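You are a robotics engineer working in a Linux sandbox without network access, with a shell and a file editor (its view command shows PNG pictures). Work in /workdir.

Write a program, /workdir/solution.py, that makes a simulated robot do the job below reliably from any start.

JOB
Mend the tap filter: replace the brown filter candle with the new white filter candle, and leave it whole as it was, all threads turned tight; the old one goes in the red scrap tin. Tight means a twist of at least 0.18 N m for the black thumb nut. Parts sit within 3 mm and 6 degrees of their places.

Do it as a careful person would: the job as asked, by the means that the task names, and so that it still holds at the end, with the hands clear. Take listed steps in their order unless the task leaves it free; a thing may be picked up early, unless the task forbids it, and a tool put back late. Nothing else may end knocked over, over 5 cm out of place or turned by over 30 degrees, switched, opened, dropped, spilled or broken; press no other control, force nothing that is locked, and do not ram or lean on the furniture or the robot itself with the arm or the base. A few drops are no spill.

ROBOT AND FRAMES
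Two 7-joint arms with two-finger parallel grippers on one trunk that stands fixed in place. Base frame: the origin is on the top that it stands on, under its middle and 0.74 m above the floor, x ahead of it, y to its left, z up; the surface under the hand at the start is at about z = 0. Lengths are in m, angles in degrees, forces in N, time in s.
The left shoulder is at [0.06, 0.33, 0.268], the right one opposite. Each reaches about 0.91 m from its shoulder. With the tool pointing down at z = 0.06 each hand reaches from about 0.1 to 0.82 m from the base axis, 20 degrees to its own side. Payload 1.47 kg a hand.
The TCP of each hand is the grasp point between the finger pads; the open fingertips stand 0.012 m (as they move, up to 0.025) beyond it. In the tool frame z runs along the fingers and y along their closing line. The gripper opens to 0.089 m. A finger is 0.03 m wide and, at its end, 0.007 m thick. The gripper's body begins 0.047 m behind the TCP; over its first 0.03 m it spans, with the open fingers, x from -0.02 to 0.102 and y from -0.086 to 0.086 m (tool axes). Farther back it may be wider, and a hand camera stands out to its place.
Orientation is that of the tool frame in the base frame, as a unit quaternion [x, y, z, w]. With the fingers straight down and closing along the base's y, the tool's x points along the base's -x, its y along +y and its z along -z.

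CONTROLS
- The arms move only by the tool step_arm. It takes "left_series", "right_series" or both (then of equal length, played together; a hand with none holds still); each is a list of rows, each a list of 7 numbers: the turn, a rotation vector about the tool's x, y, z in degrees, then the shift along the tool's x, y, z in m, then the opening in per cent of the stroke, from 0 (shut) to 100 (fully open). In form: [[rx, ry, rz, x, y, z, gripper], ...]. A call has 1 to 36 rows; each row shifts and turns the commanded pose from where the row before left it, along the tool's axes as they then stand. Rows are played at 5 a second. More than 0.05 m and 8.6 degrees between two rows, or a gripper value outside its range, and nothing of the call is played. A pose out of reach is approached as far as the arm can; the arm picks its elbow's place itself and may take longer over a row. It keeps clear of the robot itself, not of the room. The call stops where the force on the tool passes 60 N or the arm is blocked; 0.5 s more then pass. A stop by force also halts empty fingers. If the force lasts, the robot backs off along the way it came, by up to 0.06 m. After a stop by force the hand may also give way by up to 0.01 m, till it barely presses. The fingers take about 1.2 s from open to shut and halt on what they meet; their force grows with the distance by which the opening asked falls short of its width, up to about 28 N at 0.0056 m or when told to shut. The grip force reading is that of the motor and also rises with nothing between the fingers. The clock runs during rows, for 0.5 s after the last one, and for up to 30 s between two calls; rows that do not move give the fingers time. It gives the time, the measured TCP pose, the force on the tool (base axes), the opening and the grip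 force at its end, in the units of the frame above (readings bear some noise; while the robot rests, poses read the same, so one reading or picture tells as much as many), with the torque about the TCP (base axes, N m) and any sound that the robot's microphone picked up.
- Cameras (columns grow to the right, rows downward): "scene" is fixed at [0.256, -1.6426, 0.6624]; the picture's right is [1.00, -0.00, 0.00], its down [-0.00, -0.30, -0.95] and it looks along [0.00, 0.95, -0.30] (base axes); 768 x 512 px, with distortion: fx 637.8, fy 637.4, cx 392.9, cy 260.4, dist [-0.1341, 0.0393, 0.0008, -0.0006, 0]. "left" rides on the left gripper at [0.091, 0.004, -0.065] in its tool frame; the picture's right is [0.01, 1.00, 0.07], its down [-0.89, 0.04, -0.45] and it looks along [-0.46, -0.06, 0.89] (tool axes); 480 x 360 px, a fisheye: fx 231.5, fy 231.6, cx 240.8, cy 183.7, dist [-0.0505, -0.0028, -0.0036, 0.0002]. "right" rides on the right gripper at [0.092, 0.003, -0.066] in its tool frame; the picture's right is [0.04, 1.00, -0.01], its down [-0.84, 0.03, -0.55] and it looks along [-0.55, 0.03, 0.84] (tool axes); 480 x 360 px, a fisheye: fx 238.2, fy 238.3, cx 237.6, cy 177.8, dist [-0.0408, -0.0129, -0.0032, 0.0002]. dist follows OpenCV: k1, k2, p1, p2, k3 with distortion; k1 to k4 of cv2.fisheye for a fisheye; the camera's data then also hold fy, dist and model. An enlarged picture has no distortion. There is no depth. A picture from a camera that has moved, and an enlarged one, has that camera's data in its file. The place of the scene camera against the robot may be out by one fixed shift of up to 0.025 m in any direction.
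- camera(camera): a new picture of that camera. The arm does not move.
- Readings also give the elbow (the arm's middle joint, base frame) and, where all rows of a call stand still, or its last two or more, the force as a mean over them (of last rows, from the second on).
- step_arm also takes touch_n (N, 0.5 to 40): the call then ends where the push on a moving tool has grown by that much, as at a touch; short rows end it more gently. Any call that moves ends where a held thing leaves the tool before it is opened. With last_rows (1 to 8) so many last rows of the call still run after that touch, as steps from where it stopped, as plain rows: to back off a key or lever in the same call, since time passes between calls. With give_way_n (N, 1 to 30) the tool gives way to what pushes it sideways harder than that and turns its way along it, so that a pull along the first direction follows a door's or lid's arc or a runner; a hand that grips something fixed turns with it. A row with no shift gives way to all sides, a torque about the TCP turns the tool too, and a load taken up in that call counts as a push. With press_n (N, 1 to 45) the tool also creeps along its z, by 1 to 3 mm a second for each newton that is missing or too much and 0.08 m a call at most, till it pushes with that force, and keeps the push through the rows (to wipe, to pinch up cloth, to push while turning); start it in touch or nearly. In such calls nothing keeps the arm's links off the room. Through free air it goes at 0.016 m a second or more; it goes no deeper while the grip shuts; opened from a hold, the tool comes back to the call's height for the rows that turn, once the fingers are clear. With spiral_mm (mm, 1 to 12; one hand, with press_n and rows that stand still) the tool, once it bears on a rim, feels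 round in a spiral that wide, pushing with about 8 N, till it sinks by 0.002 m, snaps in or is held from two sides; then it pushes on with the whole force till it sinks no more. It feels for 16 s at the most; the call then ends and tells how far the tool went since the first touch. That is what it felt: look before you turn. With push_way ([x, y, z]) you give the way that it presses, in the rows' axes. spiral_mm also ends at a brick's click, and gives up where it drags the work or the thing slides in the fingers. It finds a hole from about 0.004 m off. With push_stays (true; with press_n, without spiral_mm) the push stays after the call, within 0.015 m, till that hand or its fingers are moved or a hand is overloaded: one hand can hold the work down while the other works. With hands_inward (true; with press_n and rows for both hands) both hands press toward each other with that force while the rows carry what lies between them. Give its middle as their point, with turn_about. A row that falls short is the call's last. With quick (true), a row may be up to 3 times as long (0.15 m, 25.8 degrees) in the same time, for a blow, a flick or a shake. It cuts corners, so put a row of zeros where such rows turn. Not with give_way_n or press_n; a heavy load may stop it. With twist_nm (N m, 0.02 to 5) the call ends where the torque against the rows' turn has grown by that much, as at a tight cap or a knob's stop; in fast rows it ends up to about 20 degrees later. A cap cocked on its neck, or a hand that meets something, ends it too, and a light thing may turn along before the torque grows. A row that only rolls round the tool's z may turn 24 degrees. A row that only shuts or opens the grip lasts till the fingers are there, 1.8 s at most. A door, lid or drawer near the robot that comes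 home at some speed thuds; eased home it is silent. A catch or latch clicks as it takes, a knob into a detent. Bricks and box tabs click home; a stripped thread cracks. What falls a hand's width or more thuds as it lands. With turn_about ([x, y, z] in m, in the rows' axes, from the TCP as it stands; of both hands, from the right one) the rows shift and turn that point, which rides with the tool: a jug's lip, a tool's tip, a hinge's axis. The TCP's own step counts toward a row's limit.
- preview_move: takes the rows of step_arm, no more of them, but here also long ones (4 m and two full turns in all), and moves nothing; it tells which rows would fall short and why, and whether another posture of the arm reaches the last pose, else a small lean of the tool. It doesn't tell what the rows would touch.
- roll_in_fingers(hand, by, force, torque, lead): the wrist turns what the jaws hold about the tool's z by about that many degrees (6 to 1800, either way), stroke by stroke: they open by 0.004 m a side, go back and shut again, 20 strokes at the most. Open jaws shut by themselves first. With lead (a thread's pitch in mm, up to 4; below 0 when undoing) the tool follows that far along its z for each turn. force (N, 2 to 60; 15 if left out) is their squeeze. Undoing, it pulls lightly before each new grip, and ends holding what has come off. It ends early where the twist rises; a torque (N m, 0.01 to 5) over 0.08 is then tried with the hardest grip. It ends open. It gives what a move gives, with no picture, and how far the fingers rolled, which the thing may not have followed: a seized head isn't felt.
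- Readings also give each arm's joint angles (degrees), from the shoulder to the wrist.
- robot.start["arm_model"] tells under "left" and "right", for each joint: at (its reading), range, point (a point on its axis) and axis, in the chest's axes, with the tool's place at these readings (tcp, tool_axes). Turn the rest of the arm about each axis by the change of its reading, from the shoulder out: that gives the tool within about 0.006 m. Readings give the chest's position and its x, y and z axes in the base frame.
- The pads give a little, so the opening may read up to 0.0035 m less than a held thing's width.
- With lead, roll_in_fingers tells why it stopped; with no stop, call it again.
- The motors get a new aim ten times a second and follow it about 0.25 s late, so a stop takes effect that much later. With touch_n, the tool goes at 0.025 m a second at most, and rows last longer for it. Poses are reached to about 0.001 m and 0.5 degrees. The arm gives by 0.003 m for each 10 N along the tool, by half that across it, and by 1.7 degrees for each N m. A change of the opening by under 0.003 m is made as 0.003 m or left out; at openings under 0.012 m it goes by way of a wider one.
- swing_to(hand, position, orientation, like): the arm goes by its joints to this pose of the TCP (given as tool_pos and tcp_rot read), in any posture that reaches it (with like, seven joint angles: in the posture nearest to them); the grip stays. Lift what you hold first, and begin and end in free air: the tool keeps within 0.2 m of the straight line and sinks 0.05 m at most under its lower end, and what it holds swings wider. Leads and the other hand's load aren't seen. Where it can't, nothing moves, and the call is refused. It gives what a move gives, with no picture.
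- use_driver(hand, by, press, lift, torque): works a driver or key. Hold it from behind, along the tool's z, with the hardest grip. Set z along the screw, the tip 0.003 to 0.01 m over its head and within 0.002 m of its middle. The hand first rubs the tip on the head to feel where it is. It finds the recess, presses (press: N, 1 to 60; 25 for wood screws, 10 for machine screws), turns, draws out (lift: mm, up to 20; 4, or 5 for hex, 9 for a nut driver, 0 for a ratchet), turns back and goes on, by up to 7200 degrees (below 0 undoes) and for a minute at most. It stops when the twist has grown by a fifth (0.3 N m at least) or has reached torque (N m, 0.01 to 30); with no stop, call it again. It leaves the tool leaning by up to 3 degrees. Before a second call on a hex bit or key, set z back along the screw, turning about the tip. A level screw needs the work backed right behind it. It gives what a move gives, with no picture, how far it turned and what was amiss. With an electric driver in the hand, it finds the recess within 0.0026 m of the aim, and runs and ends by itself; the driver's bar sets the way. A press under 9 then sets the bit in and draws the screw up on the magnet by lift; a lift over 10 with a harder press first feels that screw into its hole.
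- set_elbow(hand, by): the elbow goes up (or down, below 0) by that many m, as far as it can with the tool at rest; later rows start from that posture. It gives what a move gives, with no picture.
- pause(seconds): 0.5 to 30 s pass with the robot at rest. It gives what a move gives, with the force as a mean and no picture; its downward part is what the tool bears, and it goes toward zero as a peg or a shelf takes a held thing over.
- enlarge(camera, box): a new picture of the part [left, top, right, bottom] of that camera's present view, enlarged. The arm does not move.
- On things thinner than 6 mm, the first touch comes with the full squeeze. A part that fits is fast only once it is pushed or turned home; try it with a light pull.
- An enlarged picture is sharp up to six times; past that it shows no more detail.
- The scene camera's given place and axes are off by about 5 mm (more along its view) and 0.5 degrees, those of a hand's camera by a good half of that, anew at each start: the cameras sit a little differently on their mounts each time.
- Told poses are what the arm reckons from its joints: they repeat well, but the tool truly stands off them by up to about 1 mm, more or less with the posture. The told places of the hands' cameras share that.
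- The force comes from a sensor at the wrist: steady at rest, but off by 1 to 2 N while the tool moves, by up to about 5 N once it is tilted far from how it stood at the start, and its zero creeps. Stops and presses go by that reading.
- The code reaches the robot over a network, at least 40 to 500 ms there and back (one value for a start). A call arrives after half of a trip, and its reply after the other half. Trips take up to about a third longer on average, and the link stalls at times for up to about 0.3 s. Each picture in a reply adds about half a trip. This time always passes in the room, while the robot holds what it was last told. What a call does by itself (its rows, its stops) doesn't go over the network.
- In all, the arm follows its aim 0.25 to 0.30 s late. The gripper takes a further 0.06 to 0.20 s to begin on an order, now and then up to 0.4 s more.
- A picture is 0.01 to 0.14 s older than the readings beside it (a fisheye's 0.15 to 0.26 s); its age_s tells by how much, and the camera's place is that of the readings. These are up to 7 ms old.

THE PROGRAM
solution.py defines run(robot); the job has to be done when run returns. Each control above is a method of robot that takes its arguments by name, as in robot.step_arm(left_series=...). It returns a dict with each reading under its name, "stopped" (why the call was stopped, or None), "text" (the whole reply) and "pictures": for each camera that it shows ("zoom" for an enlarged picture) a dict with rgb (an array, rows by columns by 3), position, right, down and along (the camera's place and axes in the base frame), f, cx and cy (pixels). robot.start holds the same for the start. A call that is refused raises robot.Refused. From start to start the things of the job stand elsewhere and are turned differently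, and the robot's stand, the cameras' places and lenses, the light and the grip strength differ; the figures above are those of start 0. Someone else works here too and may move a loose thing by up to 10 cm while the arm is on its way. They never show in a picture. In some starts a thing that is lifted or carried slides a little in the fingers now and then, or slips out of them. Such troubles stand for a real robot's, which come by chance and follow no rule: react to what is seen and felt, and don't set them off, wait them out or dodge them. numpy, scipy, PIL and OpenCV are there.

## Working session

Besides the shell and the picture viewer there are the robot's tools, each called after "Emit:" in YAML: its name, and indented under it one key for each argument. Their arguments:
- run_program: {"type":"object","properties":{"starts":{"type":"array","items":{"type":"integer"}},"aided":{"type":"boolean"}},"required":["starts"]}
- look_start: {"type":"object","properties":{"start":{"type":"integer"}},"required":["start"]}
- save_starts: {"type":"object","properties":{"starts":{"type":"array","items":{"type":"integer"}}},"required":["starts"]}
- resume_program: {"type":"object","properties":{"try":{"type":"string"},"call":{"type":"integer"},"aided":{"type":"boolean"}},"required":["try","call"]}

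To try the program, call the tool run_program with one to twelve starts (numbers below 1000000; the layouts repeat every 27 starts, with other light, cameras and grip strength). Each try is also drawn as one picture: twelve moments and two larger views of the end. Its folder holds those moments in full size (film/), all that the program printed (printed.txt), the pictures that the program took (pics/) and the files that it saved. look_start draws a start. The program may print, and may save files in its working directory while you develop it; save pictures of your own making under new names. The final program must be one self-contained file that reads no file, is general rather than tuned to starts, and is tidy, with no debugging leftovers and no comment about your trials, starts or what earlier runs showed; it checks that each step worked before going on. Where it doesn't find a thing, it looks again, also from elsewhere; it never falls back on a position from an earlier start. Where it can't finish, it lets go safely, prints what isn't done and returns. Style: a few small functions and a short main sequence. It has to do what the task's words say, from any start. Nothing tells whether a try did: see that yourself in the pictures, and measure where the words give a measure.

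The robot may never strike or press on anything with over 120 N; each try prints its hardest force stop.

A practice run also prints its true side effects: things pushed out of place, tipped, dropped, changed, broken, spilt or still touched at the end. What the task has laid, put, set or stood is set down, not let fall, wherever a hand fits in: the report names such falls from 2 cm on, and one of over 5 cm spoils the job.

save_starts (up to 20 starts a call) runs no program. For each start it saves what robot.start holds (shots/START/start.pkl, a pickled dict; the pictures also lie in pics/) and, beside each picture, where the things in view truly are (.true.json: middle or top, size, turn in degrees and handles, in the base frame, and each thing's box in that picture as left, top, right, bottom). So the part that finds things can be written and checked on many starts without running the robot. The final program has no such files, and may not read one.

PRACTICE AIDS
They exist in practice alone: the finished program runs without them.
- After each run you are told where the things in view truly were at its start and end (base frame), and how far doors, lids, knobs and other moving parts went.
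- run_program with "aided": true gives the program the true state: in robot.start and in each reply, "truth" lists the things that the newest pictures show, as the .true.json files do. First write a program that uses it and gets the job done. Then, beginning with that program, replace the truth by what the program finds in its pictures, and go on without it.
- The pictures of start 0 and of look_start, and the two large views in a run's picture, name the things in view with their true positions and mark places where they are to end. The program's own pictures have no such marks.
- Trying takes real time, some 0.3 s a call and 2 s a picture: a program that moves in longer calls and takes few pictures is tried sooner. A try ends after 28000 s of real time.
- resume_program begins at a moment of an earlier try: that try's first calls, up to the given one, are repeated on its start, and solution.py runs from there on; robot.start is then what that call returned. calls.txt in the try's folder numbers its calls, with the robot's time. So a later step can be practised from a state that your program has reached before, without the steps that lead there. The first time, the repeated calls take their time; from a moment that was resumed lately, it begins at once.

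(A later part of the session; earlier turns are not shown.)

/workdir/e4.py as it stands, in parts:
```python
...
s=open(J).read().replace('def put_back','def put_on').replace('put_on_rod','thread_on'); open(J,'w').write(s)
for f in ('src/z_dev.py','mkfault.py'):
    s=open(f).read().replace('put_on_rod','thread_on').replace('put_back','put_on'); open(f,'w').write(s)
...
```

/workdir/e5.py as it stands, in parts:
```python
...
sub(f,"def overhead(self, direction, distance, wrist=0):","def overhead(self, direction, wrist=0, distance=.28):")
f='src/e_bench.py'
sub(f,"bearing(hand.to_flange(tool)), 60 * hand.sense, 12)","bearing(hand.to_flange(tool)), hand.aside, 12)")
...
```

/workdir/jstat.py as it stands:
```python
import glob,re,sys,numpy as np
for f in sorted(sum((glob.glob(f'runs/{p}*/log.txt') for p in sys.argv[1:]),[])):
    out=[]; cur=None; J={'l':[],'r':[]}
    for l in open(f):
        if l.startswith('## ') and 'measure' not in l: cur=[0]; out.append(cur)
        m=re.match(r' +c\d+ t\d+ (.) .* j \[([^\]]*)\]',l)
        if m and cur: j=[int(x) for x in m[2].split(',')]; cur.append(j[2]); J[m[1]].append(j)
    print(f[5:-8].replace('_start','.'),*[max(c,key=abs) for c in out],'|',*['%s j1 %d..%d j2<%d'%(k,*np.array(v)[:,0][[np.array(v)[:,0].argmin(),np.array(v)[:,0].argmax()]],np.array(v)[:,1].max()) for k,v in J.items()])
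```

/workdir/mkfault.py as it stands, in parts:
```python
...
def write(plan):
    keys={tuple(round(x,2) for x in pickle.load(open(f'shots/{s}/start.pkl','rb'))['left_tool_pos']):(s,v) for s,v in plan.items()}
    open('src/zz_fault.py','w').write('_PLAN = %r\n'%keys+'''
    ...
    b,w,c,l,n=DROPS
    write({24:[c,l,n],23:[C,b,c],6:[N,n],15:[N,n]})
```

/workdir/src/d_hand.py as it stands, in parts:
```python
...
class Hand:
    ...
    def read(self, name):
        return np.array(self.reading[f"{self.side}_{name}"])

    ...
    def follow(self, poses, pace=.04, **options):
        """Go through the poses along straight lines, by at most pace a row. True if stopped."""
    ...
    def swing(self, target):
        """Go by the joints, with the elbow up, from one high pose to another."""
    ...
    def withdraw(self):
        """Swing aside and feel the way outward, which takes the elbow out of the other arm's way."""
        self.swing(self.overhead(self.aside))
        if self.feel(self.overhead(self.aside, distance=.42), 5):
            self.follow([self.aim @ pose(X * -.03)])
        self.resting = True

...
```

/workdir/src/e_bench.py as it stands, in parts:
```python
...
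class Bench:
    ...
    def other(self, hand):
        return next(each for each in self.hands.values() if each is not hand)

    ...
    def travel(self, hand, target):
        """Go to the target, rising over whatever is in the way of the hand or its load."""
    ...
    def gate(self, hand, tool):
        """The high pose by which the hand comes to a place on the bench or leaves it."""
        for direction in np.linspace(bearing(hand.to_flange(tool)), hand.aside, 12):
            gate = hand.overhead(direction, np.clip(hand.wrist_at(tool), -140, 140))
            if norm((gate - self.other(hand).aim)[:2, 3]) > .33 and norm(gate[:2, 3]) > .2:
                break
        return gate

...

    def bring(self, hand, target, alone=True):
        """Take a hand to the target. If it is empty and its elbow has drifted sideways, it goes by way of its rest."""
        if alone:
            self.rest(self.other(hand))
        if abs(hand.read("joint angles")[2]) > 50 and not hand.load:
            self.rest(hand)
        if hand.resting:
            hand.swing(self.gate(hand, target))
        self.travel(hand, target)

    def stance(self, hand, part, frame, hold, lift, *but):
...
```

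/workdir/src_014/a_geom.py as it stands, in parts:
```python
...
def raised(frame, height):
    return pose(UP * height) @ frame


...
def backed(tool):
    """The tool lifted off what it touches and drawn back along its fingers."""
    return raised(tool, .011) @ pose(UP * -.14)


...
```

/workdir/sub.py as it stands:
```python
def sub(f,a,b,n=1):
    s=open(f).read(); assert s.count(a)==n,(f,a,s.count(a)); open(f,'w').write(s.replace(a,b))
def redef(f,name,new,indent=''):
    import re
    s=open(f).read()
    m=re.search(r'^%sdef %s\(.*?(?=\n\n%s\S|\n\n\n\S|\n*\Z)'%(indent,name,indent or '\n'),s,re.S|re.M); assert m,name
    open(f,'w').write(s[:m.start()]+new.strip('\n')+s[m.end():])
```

Emit:
run_program:
  starts: [15,24,6,23,39,30,40,27,28,29,31,32]
  aided: true

```text
start 15: the program ran to its end; ended at 1355 s after 630 calls; force stops 0; side effects: none; picture: runs/015_start15/film.png
truly, at the start (base frame, m): blue filter foot middle [0.341, -0.338, 0.085], turned -21.0 degrees; white filter candle middle [0.185, -0.175, 0.055], turned -48.0 degrees; clear filter tube middle [0.341, -0.338, 0.082], turned -21.0 degrees; blue filter lid middle [0.341, -0.338, 0.14], turned -21.0 degrees; black thumb nut middle [0.341, -0.338, 0.161], turned 155.0 degrees; brown filter candle middle [0.341, -0.338, 0.082], turned -21.0 degrees; scrap top [0.564, -0.463, 0.004], turned -82.0 degrees; tap filter leaflet middle [0.564, -0.118, 0.132], turned -48.0 degrees; red scrap tin middle [0.564, -0.463, 0.015], turned -82.0 degrees; candle board middle [0.226, -0.171, 0.013], turned -55.0 degrees
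truly, at the end (base frame, m): blue filter foot middle [0.341, -0.34, 0.085], turned -21.0 degrees; white filter candle middle [0.341, -0.34, 0.082], turned -94.0 degrees; clear filter tube middle [0.341, -0.34, 0.082], turned -51.0 degrees; blue filter lid middle [0.341, -0.34, 0.14], turned -32.0 degrees; black thumb nut middle [0.438, -0.935, 0.012], turned 33.0 degrees; brown filter candle middle [0.565, -0.464, 0.049], turned 111.0 degrees; scrap top [0.564, -0.463, 0.004], turned -82.0 degrees
truly, parts that move: brown gift mailer back wall turns from 90 (shut) to 0 (open) degrees: -0 at the start, -0 to -0 on the way, -0 at the end; brown gift mailer right front ear turns from 90 (shut) to 0 (open) degrees: -0 at the start, -0 to -0 on the way, -0 at the end; brown gift mailer left back ear turns from 90 (shut) to 0 (open) degrees: 0 at the start, 0 to 0 on the way, 0 at the end; brown gift mailer right back ear turns from 90 (shut) to 0 (open) degrees: 0 at the start, 0 to 0 on the way, 0 at the end
Setback: the thumb nut left the fingers.
Setback: the thumb nut left the fingers.
Setback: the thumb nut was not found.
Setback: the thumb nut was not found.
Setback: the thumb nut was not found.
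Setback: the thumb nut was not found.
Setback: the thumb nut was not found.
Setback: the thumb nut was not found.
Setback: the thumb nut was not found.
Setback: the thumb nut was not found.
Setback: the thumb nut was not found.
Not done: put on thumb nut
Not done: tighten
Not done: check filter

start 24: the program ran to its end; ended at 1423 s after 691 calls; force stops 0; side effects: none; picture: runs/015_start24/film.png
truly, at the start (base frame, m): blue filter foot middle [0.27, -0.257, 0.084], turned 5.0 degrees; white filter candle middle [0.191, -0.029, 0.054], turned 112.0 degrees; clear filter tube middle [0.27, -0.257, 0.081], turned 5.0 degrees; blue filter lid middle [0.27, -0.257, 0.14], turned 5.0 degrees; black thumb nut middle [0.27, -0.257, 0.16], turned 5.0 degrees; brown filter candle middle [0.27, -0.257, 0.081], turned 5.0 degrees; scrap top [0.435, -0.445, 0.002], turned -48.0 degrees; tap filter leaflet middle [0.504, -0.01, 0.13], turned -52.0 degrees; red scrap tin middle [0.435, -0.445, 0.013], turned -48.0 degrees; candle board middle [0.212, -0.021, 0.011], turned -84.0 degrees
truly, at the end (base frame, m): blue filter foot middle [0.271, -0.26, 0.084], turned 4.0 degrees; white filter candle middle [0.271, -0.259, 0.081], turned 66.0 degrees; clear filter tube middle [0.271, -0.26, 0.081], turned 8.0 degrees; blue filter lid middle [0.271, -0.26, 0.14], turned -126.0 degrees; black thumb nut middle [0.271, -0.26, 0.16], turned -90.0 degrees; brown filter candle middle [0.435, -0.446, 0.048], turned 19.0 degrees; scrap top [0.436, -0.444, 0.002], turned -49.0 degrees
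truly, parts that move: brown gift mailer back wall turns from 90 (shut) to 0 (open) degrees: -0 at the start, -0 to -0 on the way, -0 at the end; brown gift mailer lid turns from 90 (shut) to 0 (open) degrees: -0 at the start, -0 to -0 on the way, -0 at the end; brown gift mailer right lid wing turns from 90 (shut) to 0 (open) degrees: 0 at the start, 0 to 0 on the way, 0 at the end
Setback: the clear tube left the fingers.
Setback: the clear tube was not found.
Setback: the clear tube was not found.
Setback: the clear tube was not found.
Setback: the clear tube was not found.
Setback: the lid left the fingers.
Setback: the thumb nut left the fingers.

start 6: the program ran to its end; ended at 1637 s after 722 calls; force stops 0; side effects: none; picture: runs/015_start6/film.png
truly, at the start (base frame, m): blue filter foot middle [0.207, -0.047, 0.075], turned -31.0 degrees; white filter candle middle [0.192, 0.121, 0.046], turned -178.0 degrees; clear filter tube middle [0.207, -0.047, 0.072], turned -31.0 degrees; blue filter lid middle [0.207, -0.047, 0.129], turned -31.0 degrees; black thumb nut middle [0.207, -0.047, 0.149], turned -31.0 degrees; brown filter candle middle [0.207, -0.047, 0.072], turned -31.0 degrees; scrap top [0.3, -0.317, -0.004], turned -74.0 degrees; tap filter leaflet middle [0.505, -0.038, 0.124], turned -78.0 degrees; red scrap tin middle [0.3, -0.317, 0.008], turned -74.0 degrees
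truly, at the end (base frame, m): blue filter foot middle [0.208, -0.05, 0.075], turned -32.0 degrees; white filter candle middle [0.208, -0.051, 0.072], turned -163.0 degrees; clear filter tube middle [0.208, -0.05, 0.072], turned 27.0 degrees; blue filter lid middle [0.208, -0.05, 0.129], turned -32.0 degrees; black thumb nut middle [0.256, -0.245, 0.004], turned 21.0 degrees; brown filter candle middle [0.299, -0.32, 0.04], turned 28.0 degrees; scrap top [0.3, -0.318, -0.004], turned -74.0 degrees
truly, parts that move: brown gift mailer right back ear turns from 90 (shut) to 0 (open) degrees: 0 at the start, 0 to 0 on the way, 0 at the end; brown gift mailer back wall turns from 90 (shut) to 0 (open) degrees: -0 at the start, -0 to -0 on the way, -0 at the end; brown gift mailer front wall turns from 90 (shut) to 0 (open) degrees: 0 at the start, 0 to 0 on the way, 0 at the end; brown gift mailer left front ear turns from 90 (shut) to 0 (open) degrees: -0 at the start, -0 to -0 on the way, -0 at the end
Setback: the thumb nut left the fingers.
Setback: the thumb nut left the fingers.
Setback: the thumb nut was not found.
Setback: the thumb nut was not found.
Setback: the thumb nut is not where it was.
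Setback: the thumb nut is not where it was.
Setback: the left hand met something on its way down.
Setback: the right hand met something on its way down.
Setback: the thumb nut is not where it was.
Setback: the thumb nut is not where it was.
Setback: the thumb nut is not where it was.
Not done: put on thumb nut
Not done: tighten
Not done: check filter

start 23: the program ran to its end; ended at 1269 s after 632 calls; force stops 0; side effects: tf worn was dropped, not set down; tf glass was dropped, not set down; picture: runs/015_start23/film.png
truly, at the start (base frame, m): blue filter foot middle [0.379, 0.086, 0.087], turned -11.0 degrees; white filter candle middle [0.196, 0.049, 0.056], turned 60.0 degrees; clear filter tube middle [0.379, 0.086, 0.083], turned -11.0 degrees; blue filter lid middle [0.379, 0.086, 0.142], turned -11.0 degrees; black thumb nut middle [0.379, 0.086, 0.163], turned 130.0 degrees; brown filter candle middle [0.379, 0.086, 0.083], turned -11.0 degrees; scrap top [0.667, 0.013, 0.004], turned 7.0 degrees; tap filter leaflet middle [0.359, 0.358, 0.132], turned 4.0 degrees; red scrap tin middle [0.667, 0.013, 0.014], turned 7.0 degrees
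truly, at the end (base frame, m): blue filter foot middle [0.381, 0.092, 0.087], turned -9.0 degrees; white filter candle middle [0.382, 0.092, 0.083], turned 47.0 degrees; clear filter tube middle [0.382, 0.091, 0.083], turned -63.0 degrees; blue filter lid middle [0.381, 0.091, 0.142], turned -84.0 degrees; black thumb nut middle [0.381, 0.092, 0.163], turned 72.0 degrees; brown filter candle middle [0.667, 0.014, 0.05], turned 111.0 degrees; scrap top [0.667, 0.013, 0.004], turned 7.0 degrees; tap filter leaflet middle [0.352, 0.382, 0.132], turned -1.0 degrees
truly, parts that move: brown gift mailer right front ear turns from 90 (shut) to 0 (open) degrees: -0 at the start, -0 to -0 on the way, -0 at the end; brown gift mailer front wall turns from 90 (shut) to 0 (open) degrees: 0 at the start, 0 to 0 on the way, 0 at the end; brown gift mailer left inner wall turns from 90 (shut) to 0 (open) degrees: 0 at the start, 0 to 0 on the way, 0 at the end
Setback: the clear tube left the fingers.
Setback: the brown candle left the fingers.
Setback: the clear tube left the fingers.

start 39: the program ran to its end; ended at 664 s after 358 calls; force stops 0; side effects: none; picture: runs/015_start39/film.png
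truly, at the start (base frame, m): blue filter foot middle [0.356, 0.079, 0.078], turned -144.0 degrees; white filter candle middle [0.466, 0.277, 0.049], turned -176.0 degrees; clear filter tube middle [0.356, 0.079, 0.075], turned -144.0 degrees; blue filter lid middle [0.356, 0.079, 0.131], turned -144.0 degrees; black thumb nut middle [0.356, 0.079, 0.152], turned -2.0 degrees; brown filter candle middle [0.356, 0.079, 0.075], turned -144.0 degrees; scrap top [0.144, -0.054, -0.001], turned -124.0 degrees; tap filter leaflet middle [0.543, -0.054, 0.128], turned -108.0 degrees; candle board middle [0.445, 0.297, 0.008], turned -115.0 degrees
truly, at the end (base frame, m): blue filter foot middle [0.357, 0.079, 0.078], turned -144.0 degrees; white filter candle middle [0.356, 0.078, 0.075], turned 155.0 degrees; clear filter tube middle [0.356, 0.079, 0.075], turned -145.0 degrees; blue filter lid middle [0.357, 0.079, 0.131], turned -145.0 degrees; black thumb nut middle [0.357, 0.079, 0.15], turned 175.0 degrees; brown filter candle middle [0.142, -0.054, 0.043], turned -173.0 degrees; scrap top [0.144, -0.054, -0.001], turned -124.0 degrees; folded red t-shirt middle [0.499, 0.83, 0.005], turned -123.0 degrees

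start 30: the program ran to its end; ended at 727 s after 376 calls; force stops 0; side effects: none; picture: runs/015_start30/film.png
truly, at the start (base frame, m): blue filter foot middle [0.17, -0.036, 0.085], turned -132.0 degrees; white filter candle middle [0.238, 0.215, 0.054], turned -100.0 degrees; clear filter tube middle [0.17, -0.036, 0.081], turned -132.0 degrees; blue filter lid middle [0.17, -0.036, 0.14], turned -132.0 degrees; black thumb nut middle [0.17, -0.036, 0.16], turned -132.0 degrees; brown filter candle middle [0.17, -0.036, 0.081], turned -132.0 degrees; scrap top [0.204, -0.252, 0.003], turned -66.0 degrees; tap filter leaflet middle [0.531, -0.036, 0.131], turned -85.0 degrees; candle board middle [0.219, 0.19, 0.012], turned -79.0 degrees; red scrap tin middle [0.204, -0.252, 0.014], turned -66.0 degrees
truly, at the end (base frame, m): blue filter foot middle [0.172, -0.037, 0.085], turned -133.0 degrees; white filter candle middle [0.173, -0.037, 0.081], turned -102.0 degrees; clear filter tube middle [0.173, -0.037, 0.081], turned -133.0 degrees; blue filter lid middle [0.173, -0.037, 0.14], turned -172.0 degrees; black thumb nut middle [0.172, -0.037, 0.16], turned -75.0 degrees; brown filter candle middle [0.203, -0.253, 0.048], turned 2.0 degrees; scrap top [0.204, -0.252, 0.003], turned -66.0 degrees; pink wrapped soap middle [0.149, 0.581, 0.009], turned -58.0 degrees; folded red t-shirt middle [0.004, 0.68, 0.009], turned -92.0 degrees

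start 40: the program ran to its end; ended at 630 s after 358 calls; force stops 0; side effects: none; picture: runs/015_start40/film.png
truly, at the start (base frame, m): blue filter foot middle [0.416, 0.108, 0.087], turned -25.0 degrees; white filter candle middle [0.174, 0.038, 0.056], turned -8.0 degrees; clear filter tube middle [0.416, 0.108, 0.084], turned -25.0 degrees; blue filter lid middle [0.416, 0.108, 0.143], turned -25.0 degrees; black thumb nut middle [0.416, 0.108, 0.166], turned -140.0 degrees; brown filter candle middle [0.416, 0.108, 0.084], turned -25.0 degrees; scrap top [0.653, 0.138, 0.004], turned 25.0 degrees; tap filter leaflet middle [0.386, 0.39, 0.132], turned 11.0 degrees; candle board middle [0.211, 0.064, 0.013], turned 9.0 degrees
truly, at the end (base frame, m): blue filter foot middle [0.423, 0.113, 0.087], turned -26.0 degrees; white filter candle middle [0.423, 0.113, 0.084], turned 36.0 degrees; clear filter tube middle [0.424, 0.113, 0.084], turned -57.0 degrees; blue filter lid middle [0.424, 0.112, 0.143], turned -42.0 degrees; black thumb nut middle [0.423, 0.113, 0.164], turned 62.0 degrees; brown filter candle middle [0.653, 0.138, 0.05], turned 126.0 degrees; scrap top [0.653, 0.138, 0.004], turned 25.0 degrees; tap filter leaflet middle [0.386, 0.39, 0.132], turned 11.0 degrees
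truly, parts that move: brown gift mailer right back ear turns from 90 (shut) to 0 (open) degrees: 0 at the start, 0 to 0 on the way, 0 at the end; brown gift mailer back wall turns from 90 (shut) to 0 (open) degrees: -0 at the start, -0 to -0 on the way, -0 at the end; brown gift mailer left outer wall turns from 90 (shut) to 0 (open) degrees: -0 at the start, -0 to -0 on the way, -0 at the end; brown gift mailer front wall turns from 90 (shut) to 0 (open) degrees: 0 at the start, 0 to 0 on the way, 0 at the end; brown gift mailer right front ear turns from 90 (shut) to 0 (open) degrees: -0 at the start, -0 to -0 on the way, -0 at the end

start 27: the program ran to its end; ended at 919 s after 387 calls; force stops 0; side effects: none; picture: runs/015_start27/film.png
truly, at the start (base frame, m): blue filter foot middle [0.282, -0.153, 0.089], turned -46.0 degrees; white filter candle middle [0.141, 0.051, 0.058], turned -46.0 degrees; clear filter tube middle [0.282, -0.153, 0.086], turned -46.0 degrees; blue filter lid middle [0.282, -0.153, 0.147], turned -46.0 degrees; black thumb nut middle [0.282, -0.153, 0.169], turned -44.0 degrees; brown filter candle middle [0.282, -0.153, 0.086], turned -46.0 degrees; scrap top [0.405, -0.312, 0.004], turned -52.0 degrees; tap filter leaflet middle [0.502, 0.04, 0.133], turned -60.0 degrees; red scrap tin middle [0.405, -0.312, 0.014], turned -52.0 degrees
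truly, at the end (base frame, m): blue filter foot middle [0.282, -0.153, 0.089], turned -46.0 degrees; white filter candle middle [0.283, -0.154, 0.086], turned -91.0 degrees; clear filter tube middle [0.282, -0.153, 0.086], turned -39.0 degrees; blue filter lid middle [0.282, -0.153, 0.147], turned -39.0 degrees; black thumb nut middle [0.282, -0.153, 0.168], turned 6.0 degrees; brown filter candle middle [0.405, -0.312, 0.051], turned 3.0 degrees; scrap top [0.405, -0.312, 0.004], turned -52.0 degrees
truly, parts that move: brown gift mailer right outer wall turns from 90 (shut) to 0 (open) degrees: -0 at the start, -0 to -0 on the way, -0 at the end; brown gift mailer front wall turns from 90 (shut) to 0 (open) degrees: 0 at the start, 0 to 0 on the way, 0 at the end

start 28: the program ran to its end; ended at 681 s after 353 calls; force stops 0; side effects: none; picture: runs/015_start28/film.png
truly, at the start (base frame, m): blue filter foot middle [0.293, -0.035, 0.074], turned -111.0 degrees; white filter candle middle [0.295, 0.269, 0.045], turned -171.0 degrees; clear filter tube middle [0.293, -0.035, 0.071], turned -111.0 degrees; blue filter lid middle [0.293, -0.035, 0.127], turned -111.0 degrees; black thumb nut middle [0.293, -0.035, 0.146], turned -111.0 degrees; brown filter candle middle [0.293, -0.035, 0.071], turned -111.0 degrees; scrap top [0.308, -0.267, -0.004], turned -76.0 degrees; red scrap tin middle [0.308, -0.267, 0.007], turned -76.0 degrees; candle board middle [0.314, 0.246, 0.004], turned -66.0 degrees; tap filter leaflet middle [0.595, -0.05, 0.125], turned -85.0 degrees
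truly, at the end (base frame, m): blue filter foot middle [0.293, -0.035, 0.074], turned -111.0 degrees; white filter candle middle [0.293, -0.036, 0.071], turned -173.0 degrees; clear filter tube middle [0.293, -0.035, 0.071], turned -126.0 degrees; blue filter lid middle [0.293, -0.035, 0.127], turned 158.0 degrees; black thumb nut middle [0.293, -0.035, 0.146], turned -108.0 degrees; brown filter candle middle [0.308, -0.268, 0.04], turned -6.0 degrees; scrap top [0.308, -0.267, -0.004], turned -76.0 degrees; pink wrapped soap middle [0.27, 0.609, 0.01], turned -88.0 degrees; folded red t-shirt middle [0.078, 0.705, 0.002], turned -91.0 degrees
truly, parts that move: brown gift mailer back wall turns from 90 (shut) to 0 (open) degrees: -0 at the start, -0 to -0 on the way, -0 at the end

start 29: the program ran to its end; ended at 650 s after 362 calls; force stops 0; side effects: none; picture: runs/015_start29/film.png
truly, at the start (base frame, m): blue filter foot middle [0.25, -0.084, 0.083], turned -152.0 degrees; white filter candle middle [0.168, 0.149, 0.054], turned -161.0 degrees; clear filter tube middle [0.25, -0.084, 0.08], turned -152.0 degrees; blue filter lid middle [0.25, -0.084, 0.138], turned -152.0 degrees; black thumb nut middle [0.25, -0.084, 0.157], turned -152.0 degrees; brown filter candle middle [0.25, -0.084, 0.08], turned -152.0 degrees; scrap top [0.218, -0.306, 0.003], turned -82.0 degrees; tap filter leaflet middle [0.493, -0.106, 0.131], turned -89.0 degrees; red scrap tin middle [0.218, -0.306, 0.015], turned -82.0 degrees; candle board middle [0.179, 0.113, 0.011], turned -96.0 degrees
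truly, at the end (base frame, m): blue filter foot middle [0.251, -0.089, 0.083], turned -154.0 degrees; white filter candle middle [0.251, -0.088, 0.08], turned -162.0 degrees; clear filter tube middle [0.252, -0.089, 0.08], turned 101.0 degrees; blue filter lid middle [0.252, -0.089, 0.138], turned -169.0 degrees; black thumb nut middle [0.251, -0.089, 0.157], turned -86.0 degrees; brown filter candle middle [0.215, -0.308, 0.048], turned -17.0 degrees; scrap top [0.218, -0.306, 0.003], turned -82.0 degrees; pink wrapped soap middle [0.089, 0.572, 0.017], turned 99.0 degrees
truly, parts that move: brown gift mailer back wall turns from 90 (shut) to 0 (open) degrees: -0 at the start, -0 to -0 on the way, -0 at the end; brown gift mailer left back ear turns from 90 (shut) to 0 (open) degrees: 0 at the start, 0 to 0 on the way, 0 at the end; brown gift mailer left outer wall turns from 90 (shut) to 0 (open) degrees: -0 at the start, -0 to -0 on the way, -0 at the end; brown gift mailer lid turns from 90 (shut) to 0 (open) degrees: -0 at the start, -0 to -0 on the way, -0 at the end; brown gift mailer left wall top turns from 90 (shut) to 0 (open) degrees: 0 at the start, 0 to 0 on the way, 0 at the end; brown gift mailer left inner wall turns from 90 (shut) to 0 (open) degrees: 0 at the start, 0 to 0 on the way, 0 at the end; brown gift mailer right lid wing turns from 90 (shut) to 0 (open) degrees: 0 at the start, 0 to 0 on the way, 0 at the end

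start 31: the program ran to its end; ended at 665 s after 355 calls; force stops 0; side effects: none; picture: runs/015_start31/film.png
truly, at the start (base frame, m): blue filter foot middle [0.386, -0.273, 0.08], turned -39.0 degrees; white filter candle middle [0.235, -0.096, 0.049], turned -12.0 degrees; clear filter tube middle [0.386, -0.273, 0.076], turned -39.0 degrees; blue filter lid middle [0.386, -0.273, 0.136], turned -39.0 degrees; black thumb nut middle [0.386, -0.273, 0.159], turned -161.0 degrees; brown filter candle middle [0.386, -0.273, 0.076], turned -39.0 degrees; scrap top [0.495, -0.43, -0.005], turned -45.0 degrees; tap filter leaflet middle [0.588, -0.078, 0.124], turned -65.0 degrees; candle board middle [0.269, -0.077, 0.004], turned -62.0 degrees
truly, at the end (base frame, m): blue filter foot middle [0.387, -0.282, 0.08], turned -43.0 degrees; white filter candle middle [0.388, -0.282, 0.076], turned -61.0 degrees; clear filter tube middle [0.388, -0.282, 0.076], turned -43.0 degrees; blue filter lid middle [0.388, -0.282, 0.136], turned -29.0 degrees; black thumb nut middle [0.387, -0.282, 0.157], turned 164.0 degrees; brown filter candle middle [0.496, -0.432, 0.042], turned -53.0 degrees; scrap top [0.495, -0.43, -0.005], turned -45.0 degrees
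truly, parts that move: brown gift mailer front wall turns from 90 (shut) to 0 (open) degrees: 0 at the start, 0 to 0 on the way, 0 at the end; brown gift mailer lid turns from 90 (shut) to 0 (open) degrees: -0 at the start, -0 to -0 on the way, -0 at the end

start 32: the program ran to its end; ended at 657 s after 347 calls; force stops 0; side effects: none; picture: runs/015_start32/film.png
truly, at the start (base frame, m): blue filter foot middle [0.308, -0.107, 0.083], turned -16.0 degrees; white filter candle middle [0.158, 0.082, 0.053], turned 28.0 degrees; clear filter tube middle [0.308, -0.107, 0.08], turned -16.0 degrees; blue filter lid middle [0.308, -0.107, 0.136], turned -16.0 degrees; black thumb nut middle [0.308, -0.107, 0.157], turned 175.0 degrees; brown filter candle middle [0.308, -0.107, 0.08], turned -16.0 degrees; scrap top [0.375, -0.329, 0.003], turned -64.0 degrees; tap filter leaflet middle [0.543, 0.015, 0.132], turned -56.0 degrees; red scrap tin middle [0.375, -0.329, 0.015], turned -64.0 degrees; candle board middle [0.182, 0.079, 0.012], turned -57.0 degrees
truly, at the end (base frame, m): blue filter foot middle [0.308, -0.107, 0.083], turned -16.0 degrees; white filter candle middle [0.308, -0.107, 0.08], turned -3.0 degrees; clear filter tube middle [0.308, -0.107, 0.079], turned -1.0 degrees; blue filter lid middle [0.308, -0.107, 0.136], turned 13.0 degrees; black thumb nut middle [0.308, -0.107, 0.156], turned -148.0 degrees; brown filter candle middle [0.375, -0.329, 0.047], turned -61.0 degrees; scrap top [0.375, -0.329, 0.003], turned -64.0 degrees
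truly, parts that move: brown gift mailer left outer wall turns from 90 (shut) to 0 (open) degrees: -0 at the start, -0 to -0 on the way, -0 at the end
```

```bash
cd /workdir && python3 jstat.py 015; for s in 15 24 6 23 39 30 40 27 28 29 31 32; do echo -n "$s: swings $(grep -c ' swing ' runs/015_start$s/log.txt) "; grep -m1 -n "hardest press" runs/015_start$s/log.txt | sed -E 's/ F \[[^]]*\] Tz [^ ]*//' | cut -c1-260; echo; done | grep .; grep -h "SOUGHT\|= seek" runs/015_start{24,6}/log.txt | cut -c1-120
```

```text
015.15 30 42 49 42 58 90 33 31 36 75 82 51 | l j1 -44..71 j2<40 r j1 -130..39 j2<26
015.23 31 -16 17 -15 20 -47 -16 53 39 54 136 150 22 16 29 20 | l j1 -129..64 j2<47 r j1 -45..60 j2<47
015.24 31 -4 -52 -60 4 -28 -27 17 -104 -34 54 -16 51 33 -52 -58 | l j1 -44..136 j2<38 r j1 -97..128 j2<5
015.27 23 15 -102 17 45 32 -23 17 -15 -5 -7 -103 -15 | l j1 -46..176 j2<45 r j1 -52..62 j2<10
015.28 -24 4 52 -16 -10 -10 -54 -45 -63 -38 -37 -57 -36 | l j1 -44..64 j2<9 r j1 -44..111 j2<46
015.29 32 15 51 -16 -32 26 -84 -38 30 -18 -5 41 -16 | l j1 -44..41 j2<9 r j1 -54..87 j2<18
015.30 -34 16 54 -39 -29 -14 70 33 9 -7 5 33 -22 | l j1 -44..68 j2<9 r j1 -44..108 j2<28
015.31 -35 -1 50 -16 21 10 8 27 -12 14 6 44 -16 | l j1 -44..68 j2<36 r j1 -44..75 j2<9
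015.32 41 0 113 42 20 16 14 56 32 50 36 113 43 | l j1 -44..41 j2<9 r j1 -66..39 j2<21
015.39 -20 -16 113 42 -12 -19 -13 -26 -13 6 -20 113 41 | l j1 -44..80 j2<22 r j1 -52..39 j2<-4
015.40 -39 -16 -50 -16 -10 -20 -46 -35 -41 -30 -28 -32 -16 | l j1 -44..85 j2<43 r j1 -44..53 j2<19
015.6 -32 13 54 40 13 22 -24 -46 -37 -60 -45 70 | l j1 -45..104 j2<46 r j1 -50..97 j2<3
15: swings 32 
24: swings 36 
6: swings 46 
23: swings 34 
39: swings 16 
30: swings 18 
40: swings 16 
27: swings 22 
28: swings 16 
29: swings 18 
31: swings 14 
32: swings 14 
!! SOUGHT clear tube #284 true [0.122, -0.485, 0.024] tilt 90 from place 0.238 foot 0.272 tin 0.314
!! SOUGHT clear tube #489 true [0.122, -0.485, 0.024] tilt 90 from place 0.238 foot 0.271 tin 0.314
!! SOUGHT clear tube #734 true [0.122, -0.485, 0.024] tilt 90 from place 0.238 foot 0.273 tin 0.314
!! SOUGHT clear tube #939 true [0.122, -0.485, 0.024] tilt 90 from place 0.238 foot 0.271 tin 0.314
 = seek clear tube  err [-0.3, -0.3, 0.8] tilt 89.9 true 90
!! SOUGHT clear tube #1096 true [0.122, -0.485, 0.024] tilt 90 from place 0.238 foot 0.272 tin 0.314
 = seek lid  err [-0.7, -0.5, 0.3] tilt 89.7 true 90
!! SOUGHT lid #1367 true [0.305, -0.188, 0.025] tilt 90 from place 0.012 foot 0.079 tin 0.289
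 = seek thumb nut  err [-0.1, -0.2, -0.5] tilt 0.0 true 0
!! SOUGHT thumb nut #1645 true [0.355, -0.187, 0.006] tilt 0 from place 0.086 foot 0.110 tin 0.271
 = seek thumb nut  err [1.1, -1.0, -0.8] tilt 0.0 true 0
!! SOUGHT thumb nut #260 true [0.326, -0.196, 0.0] tilt 0 from place 0.114 foot 0.189 tin 0.118
!! SOUGHT thumb nut #603 true [0.256, -0.245, 0.004] tilt 90 from place 0.169 foot 0.201 tin 0.086
!! SOUGHT thumb nut #848 true [0.256, -0.245, 0.004] tilt 90 from place 0.169 foot 0.200 tin 0.086
 = seek thumb nut  err [1.6, 0.4, -0.3] tilt 88.9 true 90
!! SOUGHT thumb nut #1093 true [0.256, -0.245, 0.004] tilt 90 from place 0.169 foot 0.201 tin 0.086
 = seek thumb nut  err [1.0, 0.2, -1.3] tilt 89.9 true 90
!! SOUGHT thumb nut #1341 true [0.256, -0.245, 0.004] tilt 90 from place 0.002 foot 0.201 tin 0.086
 = seek thumb nut  err [1.3, 0.3, -1.3] tilt 89.8 true 90
!! SOUGHT thumb nut #1589 true [0.256, -0.245, 0.004] tilt 90 from place 0.001 foot 0.201 tin 0.086
 = seek thumb nut  err [1.2, 0.1, -0.6] tilt 89.6 true 90
!! SOUGHT thumb nut #1837 true [0.256, -0.245, 0.004] tilt 90 from place 0.012 foot 0.201 tin 0.086
 = seek thumb nut  err [1.1, 0.1, -0.8] tilt 89.9 true 90
!! SOUGHT thumb nut #2085 true [0.256, -0.245, 0.004] tilt 90 from place 0.010 foot 0.200 tin 0.086
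 = seek thumb nut  err [1.2, 0.0, -0.5] tilt 89.9 true 90
!! SOUGHT thumb nut #2333 true [0.256, -0.245, 0.004] tilt 90 from place 0.001 foot 0.200 tin 0.086
 = seek thumb nut  err [1.0, 0.2, -0.9] tilt 90.1 true 90
!! SOUGHT thumb nut #2581 true [0.256, -0.245, 0.004] tilt 90 from place 0.001 foot 0.202 tin 0.086
```

```bash
cd /workdir && grep -n "T tap" runs/015_start23/log.txt | cut -c1-150; grep -E '^(#|   c|  T tap)' runs/015_start23/log.txt | awk '/^## put_on clear/{n++} n>=2' | awk '/^## put_on thumb/{exit} 1' | sed -E 's/ F \[[^]]*\] Tz [^ ]*//; s/, / /g' | grep -v "step_ [1-3] " | cut -c1-120 | tail -32
```

```text
1080:  T tap filter leaflet [0.359, 0.359, 0.132] -> [0.352, 0.382, 0.132] yaw -1.0 tilt 0
## put_on clear tube c481 t991
   c482 t995 l step_ 16 [0.3166 0.2181 0.3682] h-150 l0.2 w 0.0756 j [-106 47 150 126 -22 97 80] 
   c483 t999 l swing 0 [0.1992 0.5724 0.3683] h-120 l0.1 w 0.0756 j [-44 -38 -10 127 -6 91 8] 
   c484 t1005 l step_ 29 ('touch_n' 5) [0.2692 0.693 0.3682] h-120 l0.1 w 0.0756 j [-43 -12 -15 106 -3 85 3] 
   c485 t1007 l step_ 4 [0.1994 0.5717 0.3678] h-120 l0.3 w 0.0756 j [-44 -39 -10 127 -7 91 8] 
   c486 t1009 l swing 0 [0.2774 0.1535 0.3682] h-180 l0.3 w 0.0756 j [23 -38 10 126 6 92 31] 
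   c487 t1013 l step_ 15 [0.4813 -0.0107 0.1505] h-180 l0.1 w 0.0756 j [23 19 17 107 -7 55 44] 
   c492 t1019 l step_ 10 ('touch_n' 4) [0.4817 -0.009 0.102] h-180 l0.2 w 0.0676 j [24 23 16 110 -9 48 45] 
   c494 t1022 l step_ 4 [0.4812 -0.009 0.1367] h-180 l0.1 w 0.0556 j [23 20 17 108 -7 53 44] 
# thread_on left hand c494 t1022
   c495 t1025 l step_ 12 [0.3798 0.091 0.3105] h-180 l0.2 w 0.0556 j [20 -16 15 120 4 76 33] 
   c503 t1034 l step_ 13 ('touch_n' 5) [0.381 0.0902 0.2647] h-180 l0.2 w 0.0556 j [20 -15 16 126 4 68 33] 
   c505 t1040 l step_ 25 ('touch_n' 4) [0.3809 0.09 0.1421] h-180 l0.2 w 0.0556 j [19 -6 17 139 3 47 35] 
   c506 t1042 l step_ 12 ('touch_n' 4) [0.3812 0.09 0.1338] h-180 l0.1 w 0.0556 j [19 -6 17 140 2 46 35] STOP row 7 (lef
## put_on lid c508 t1045
   c509 t1049 l step_ 13 [0.3796 -0.0451 0.0961] h90 l0.2 w 0.0508 j [28 16 22 122 -9 44 -34] 
   c511 t1052 l step_ 6 ('touch_n' 4) [0.3796 -0.0457 0.0694] h-270 l0.1 w 0.0508 j [29 19 21 122 -11 40 -33] 
   c516 t1056 l step_ 7 ('touch_n' 4) [0.3804 -0.0453 0.0379] h-270 l0.1 w 0.0428 j [30 23 20 123 -13 36 -31] 
   c518 t1059 l step_ 4 [0.38 -0.0446 0.0725] h-270 l0.1 w 0.0308 j [28 19 22 122 -10 41 -33] 
# thread_on left hand c518 t1059
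   c519 t1063 l step_ 13 [0.3793 0.0915 0.2523] h-255 l0.1 w 0.0308 j [19 -15 16 128 5 66 -42] 
   c527 t1071 l step_ 13 ('touch_n' 5) [0.3802 0.09 0.2] h-255 l0.1 w 0.0308 j [19 -12 17 134 4 58 -41] 
   c529 t1074 l step_ 5 ('touch_n' 4) [0.3793 0.09 0.1786] h-255 l0.1 w 0.0308 j [19 -10 17 136 4 54 -41] 
   c530 t1076 l step_ 12 ('touch_n' 4) [0.3802 0.0896 0.1685] h-255 l0.1 w 0.0308 j [19 -9 17 137 4 52 -41] STOP row 8 (
```

```bash
cd /workdir && grep -E '^(##|   c)' runs/015_start27/log.txt | sed -E 's/ F \[[^]]*\] Tz [^ ]*//; s/, / /g' | awk '/^   c/{t=substr($2,2); if (t-p>12) {print prev; print} p=t; prev=$0}' | cut -c1-200
```

```text
   c20 t58 r swing 0 [0.28 -0.1398 0.4198] h-20 l15.0 w 0.0888 j [39 -26 -6 109 10 105 -124] 
   c23 t72 r step_ 16 [0.2948 -0.0148 0.084] h-45 l0.1 w 0.0 j [38 0 15 144 0 36 -82] 
```

```bash
cd /workdir && grep -E '^(#|   c|  T tap|!!)' runs/015_start23/log.txt | awk '/^## put_on clear/{n++} n==1' | sed -E 's/ F \[[^]]*\] Tz [^ ]*//; s/, / /g' | grep -v "step_ [1-3] " | cut -c1-120 | tail -26
```

```text
   c423 t853 l step_ 29 ('touch_n' 5) [0.2693 0.6933 0.368] h-120 l0.4 w 0.0752 j [-42 -11 -15 106 -3 86 3] 
# seek clear tube c423 t853
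   c424 t854 l step_ 4 [0.1994 0.5719 0.3676] h-120 l0.2 w 0.0888 j [-43 -39 -11 127 -7 91 8] 
   c425 t857 l swing 0 [0.317 0.2172 0.3683] h-89 l0.2 w 0.0888 j [10 -38 9 127 5 91 108] 
   c426 t860 l step_ 8 [0.4299 0.1686 0.3059] h-88 l0.2 w 0.0888 j [8 -15 14 119 4 76 112] 
   c428 t863 l step_ 8 ('touch_n' 4) [0.4286 0.1686 0.2699] h-88 l0.2 w 0.0888 j [8 -15 14 125 4 70 112] 
   c431 t868 l step_ 13 [0.3886 0.0492 0.3155] h-169 l24.9 w 0.0888 j [24 -21 23 128 -15 59 64] 
   c433 t873 l step_ 21 ('touch_n' 4) [0.3887 0.0489 0.2108] h-169 l24.8 w 0.0888 j [21 -16 27 140 -21 43 73] 
   c436 t879 l step_ 15 [0.4287 0.0491 0.2676] h-249 l9.9 w 0.0888 j [34 5 6 104 -5 81 -28] 
   c438 t882 l step_ 11 ('touch_n' 4) [0.429 0.0492 0.2152] h-249 l9.8 w 0.0888 j [33 6 6 110 -6 72 -27] 
   c441 t887 l step_ 12 [0.349 0.0485 0.2147] h31 l0.1 w 0.0888 j [38 -12 6 132 2 60 -106] 
   c444 t926 l step_ 36 [0.4994 0.2289 0.269] h-80 l0.3 w 0.0888 j [2 -5 10 116 1 69 112] 
   c449 t932 l step_ 12 [0.5434 0.154 0.2103] h-152 l0.1 w 0.0888 j [6 10 15 108 -3 62 50] 
   c453 t937 l step_ 12 [0.5437 0.1944 0.2147] h-232 l9.9 w 0.0888 j [0 14 20 101 -10 74 -29] 
   c457 t942 l step_ 12 [0.5832 0.1546 0.215] h48 l0.1 w 0.0888 j [-6 18 29 98 -10 66 -107] 
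!! SOUGHT clear tube #643 true [0.503 0.234 0.026] tilt 90 from place 0.129 foot 0.189 tin 0.274
   c461 t953 l step_ 23 [0.4618 0.217 0.3014] h-156 l44.9 w 0.076 j [-34 -57 56 149 26 35 27] 
   c463 t959 l step_ 26 ('touch_n' 4) [0.4621 0.2168 0.1765] h-156 l44.8 w 0.076 j [-41 -49 79 158 36 13 32] 
   c468 t969 l step_ 28 ('touch_n' 4) [0.4614 0.2155 0.0381] h-156 l44.8 w 0.068 j [-78 -44 123 157 36 -16 46] 
   c470 t972 l step_ 4 [0.4616 0.2156 0.073] h-156 l45.3 w 0.0564 j [-66 -42 112 159 37 -9 42] 
# park left hand c470 t972
   c471 t978 l step_ 27 [0.4898 -0.0046 0.1759] h-150 l44.8 w 0.0564 j [-129 -48 134 74 59 110 35] 
   c473 t981 l step_ 9 ('touch_n' 4) [0.4901 -0.0041 0.132] h-150 l45.0 w 0.0564 j [-129 -50 136 77 59 106 32] 
  T tap filter leaflet [0.359 0.359 0.132] -> [0.352 0.382 0.132] yaw -1.0 tilt 0
   c478 t986 l step_ 5 ('touch_n' 4) [0.4892 -0.005 0.1084] h-150 l41.7 w 0.0564 j [-126 -51 134 80 59 101 30] 
   c479 t988 l step_ 12 ('touch_n' 4) [0.489 -0.0049 0.1002] h-150 l41.8 w 0.0564 j [-126 -51 134 80 60 100 30] STOP row
```

```bash
cd /workdir && grep -E '^(##|   c)' runs/015_start27/log.txt | sed -E 's/ F \[[^]]*\] Tz [^ ]*//; s/, / /g' | awk '/^## unscrew/{f=1} f' | grep -v "step_ [1-3] " | cut -c1-130 | head -12; grep '^##' runs/015_start27/log.txt | awk '{print $2,$NF}' | paste -sd' '; grep '^##' runs/015_start32/log.txt | awk '{print $2,$NF}' | paste -sd' '
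```

```text
## unscrew c28 t82
   c29 t86 r step_ 19 [0.277 -0.1504 0.2702] h-21 l0.3 w 0.0888 j [38 -40 1 144 1 75 -120] 
   c33 t93 r step_ 12 [0.2775 -0.1508 0.2097] h-101 l25.1 w 0.0888 j [23 -54 3 167 28 55 -68] 
   c37 t100 r step_ 12 [0.2783 -0.1499 0.2159] h-180 l10.2 w 0.0888 j [-6 -37 35 144 24 79 15] 
   c41 t106 r step_ 12 [0.2776 -0.15 0.2153] h-261 l0.2 w 0.0888 j [-21 -59 47 149 39 82 82] 
   c45 t112 r step_ 8 [0.282 -0.1531 0.2243] h-210 l0.2 w 0.046 j [-10 -50 39 148 30 76 40] 
   c49 t117 l step_ 4 [0.1998 0.5718 0.3677] h-120 l0.1 w 0.0 j [-43 -39 -11 127 -7 92 8] 
   c50 t121 l swing 0 [0.2976 0.1817 0.3683] h35 l0.1 w 0.0 j [35 -38 -2 127 -1 91 -112] 
   c51 t125 l step_ 13 [0.244 -0.0089 0.173] h15 l39.9 w 0.0 j [82 -30 -19 171 29 -2 -132] 
   c55 t131 l step_ 12 [0.2666 -0.0962 0.0658] h15 l39.9 w 0.0 j [175 -51 -101 149 51 -43 -172] 
   c57 t135 l step_ 13 ('touch_n' 4) [0.2677 -0.0951 0.0545] h14 l40.0 w 0.0 j [175 -56 -102 148 49 -46 -175] STOP row 9 (left han
   c58 t137 l step_ 6 ('press_n' 20) [0.2676 -0.0949 0.0543] h14 l40.6 w 0.0 j [175 -57 -102 149 48 -47 -175]  EXTRA left hand out
survey t0 touch_table t60 unscrew t82 take_off t231 take_off t266 take_off t349 scrap t395 put_on t468 put_on t514 put_on t584 put_on t627 tighten t667 check_filter t857
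survey t0 touch_table t52 unscrew t72 take_off t202 take_off t232 take_off t263 scrap t298 put_on t342 put_on t379 put_on t414 put_on t450 tighten t486 check_filter t603
```

```bash
cd /workdir && cp -r src src_015 && cat > e6.py <<'EOF'
from sub import *
f='src/e_bench.py'
redef(f,'rest','''
    def rise(self, hand):
        """Take a hand up to its gate. With shut fingers it first backs off what it presses on."""
        if hand.aim[2, 3] < .12 and not hand.opening:
            hand.follow([raised(hand.aim, .011), backed(hand.aim)], .012)
        if hand.aim[2, 3] < .35:
            self.travel(hand, self.gate(hand, hand.aim))

    def rest(self, hand):
        if not hand.resting:
            self.rise(hand)
            hand.withdraw()
''','    ')
redef(f,'bring','''
    def bring(self, hand, target, alone=True):
        """Take a hand to the target; it begins with a swing if it rests or if its elbow has drifted sideways."""
        if alone:
            self.rest(self.other(hand))
        if hand.resting or abs(hand.read("joint angles")[2]) > (90 if hand.load else 55):
            self.rise(hand)
            hand.swing(self.gate(hand, target))
        self.travel(hand, target)
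''','    ')
sub('mkfault.py','write({24:[c,l,n],23:[C,b,c],6:[N,n],15:[N,n]})','write({23:[C,b,c],13:[C,b,w],10:[L,C,w],21:[b,w,c],17:[C,b,l],20:[L,b,c]})')
EOF
python3 e6.py && ./build.sh && python3 mock.py 2>&1 | tail -3 | cut -c1-200; python3 mkfault.py 0 && ./build.sh src/zz_fault.py
```

```text
1417 solution.py
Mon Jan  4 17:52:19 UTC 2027
Setback: the lid left the fingers.
Setback: the thumb nut left the fingers.
1457 solution.py
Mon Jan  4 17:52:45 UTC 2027
```

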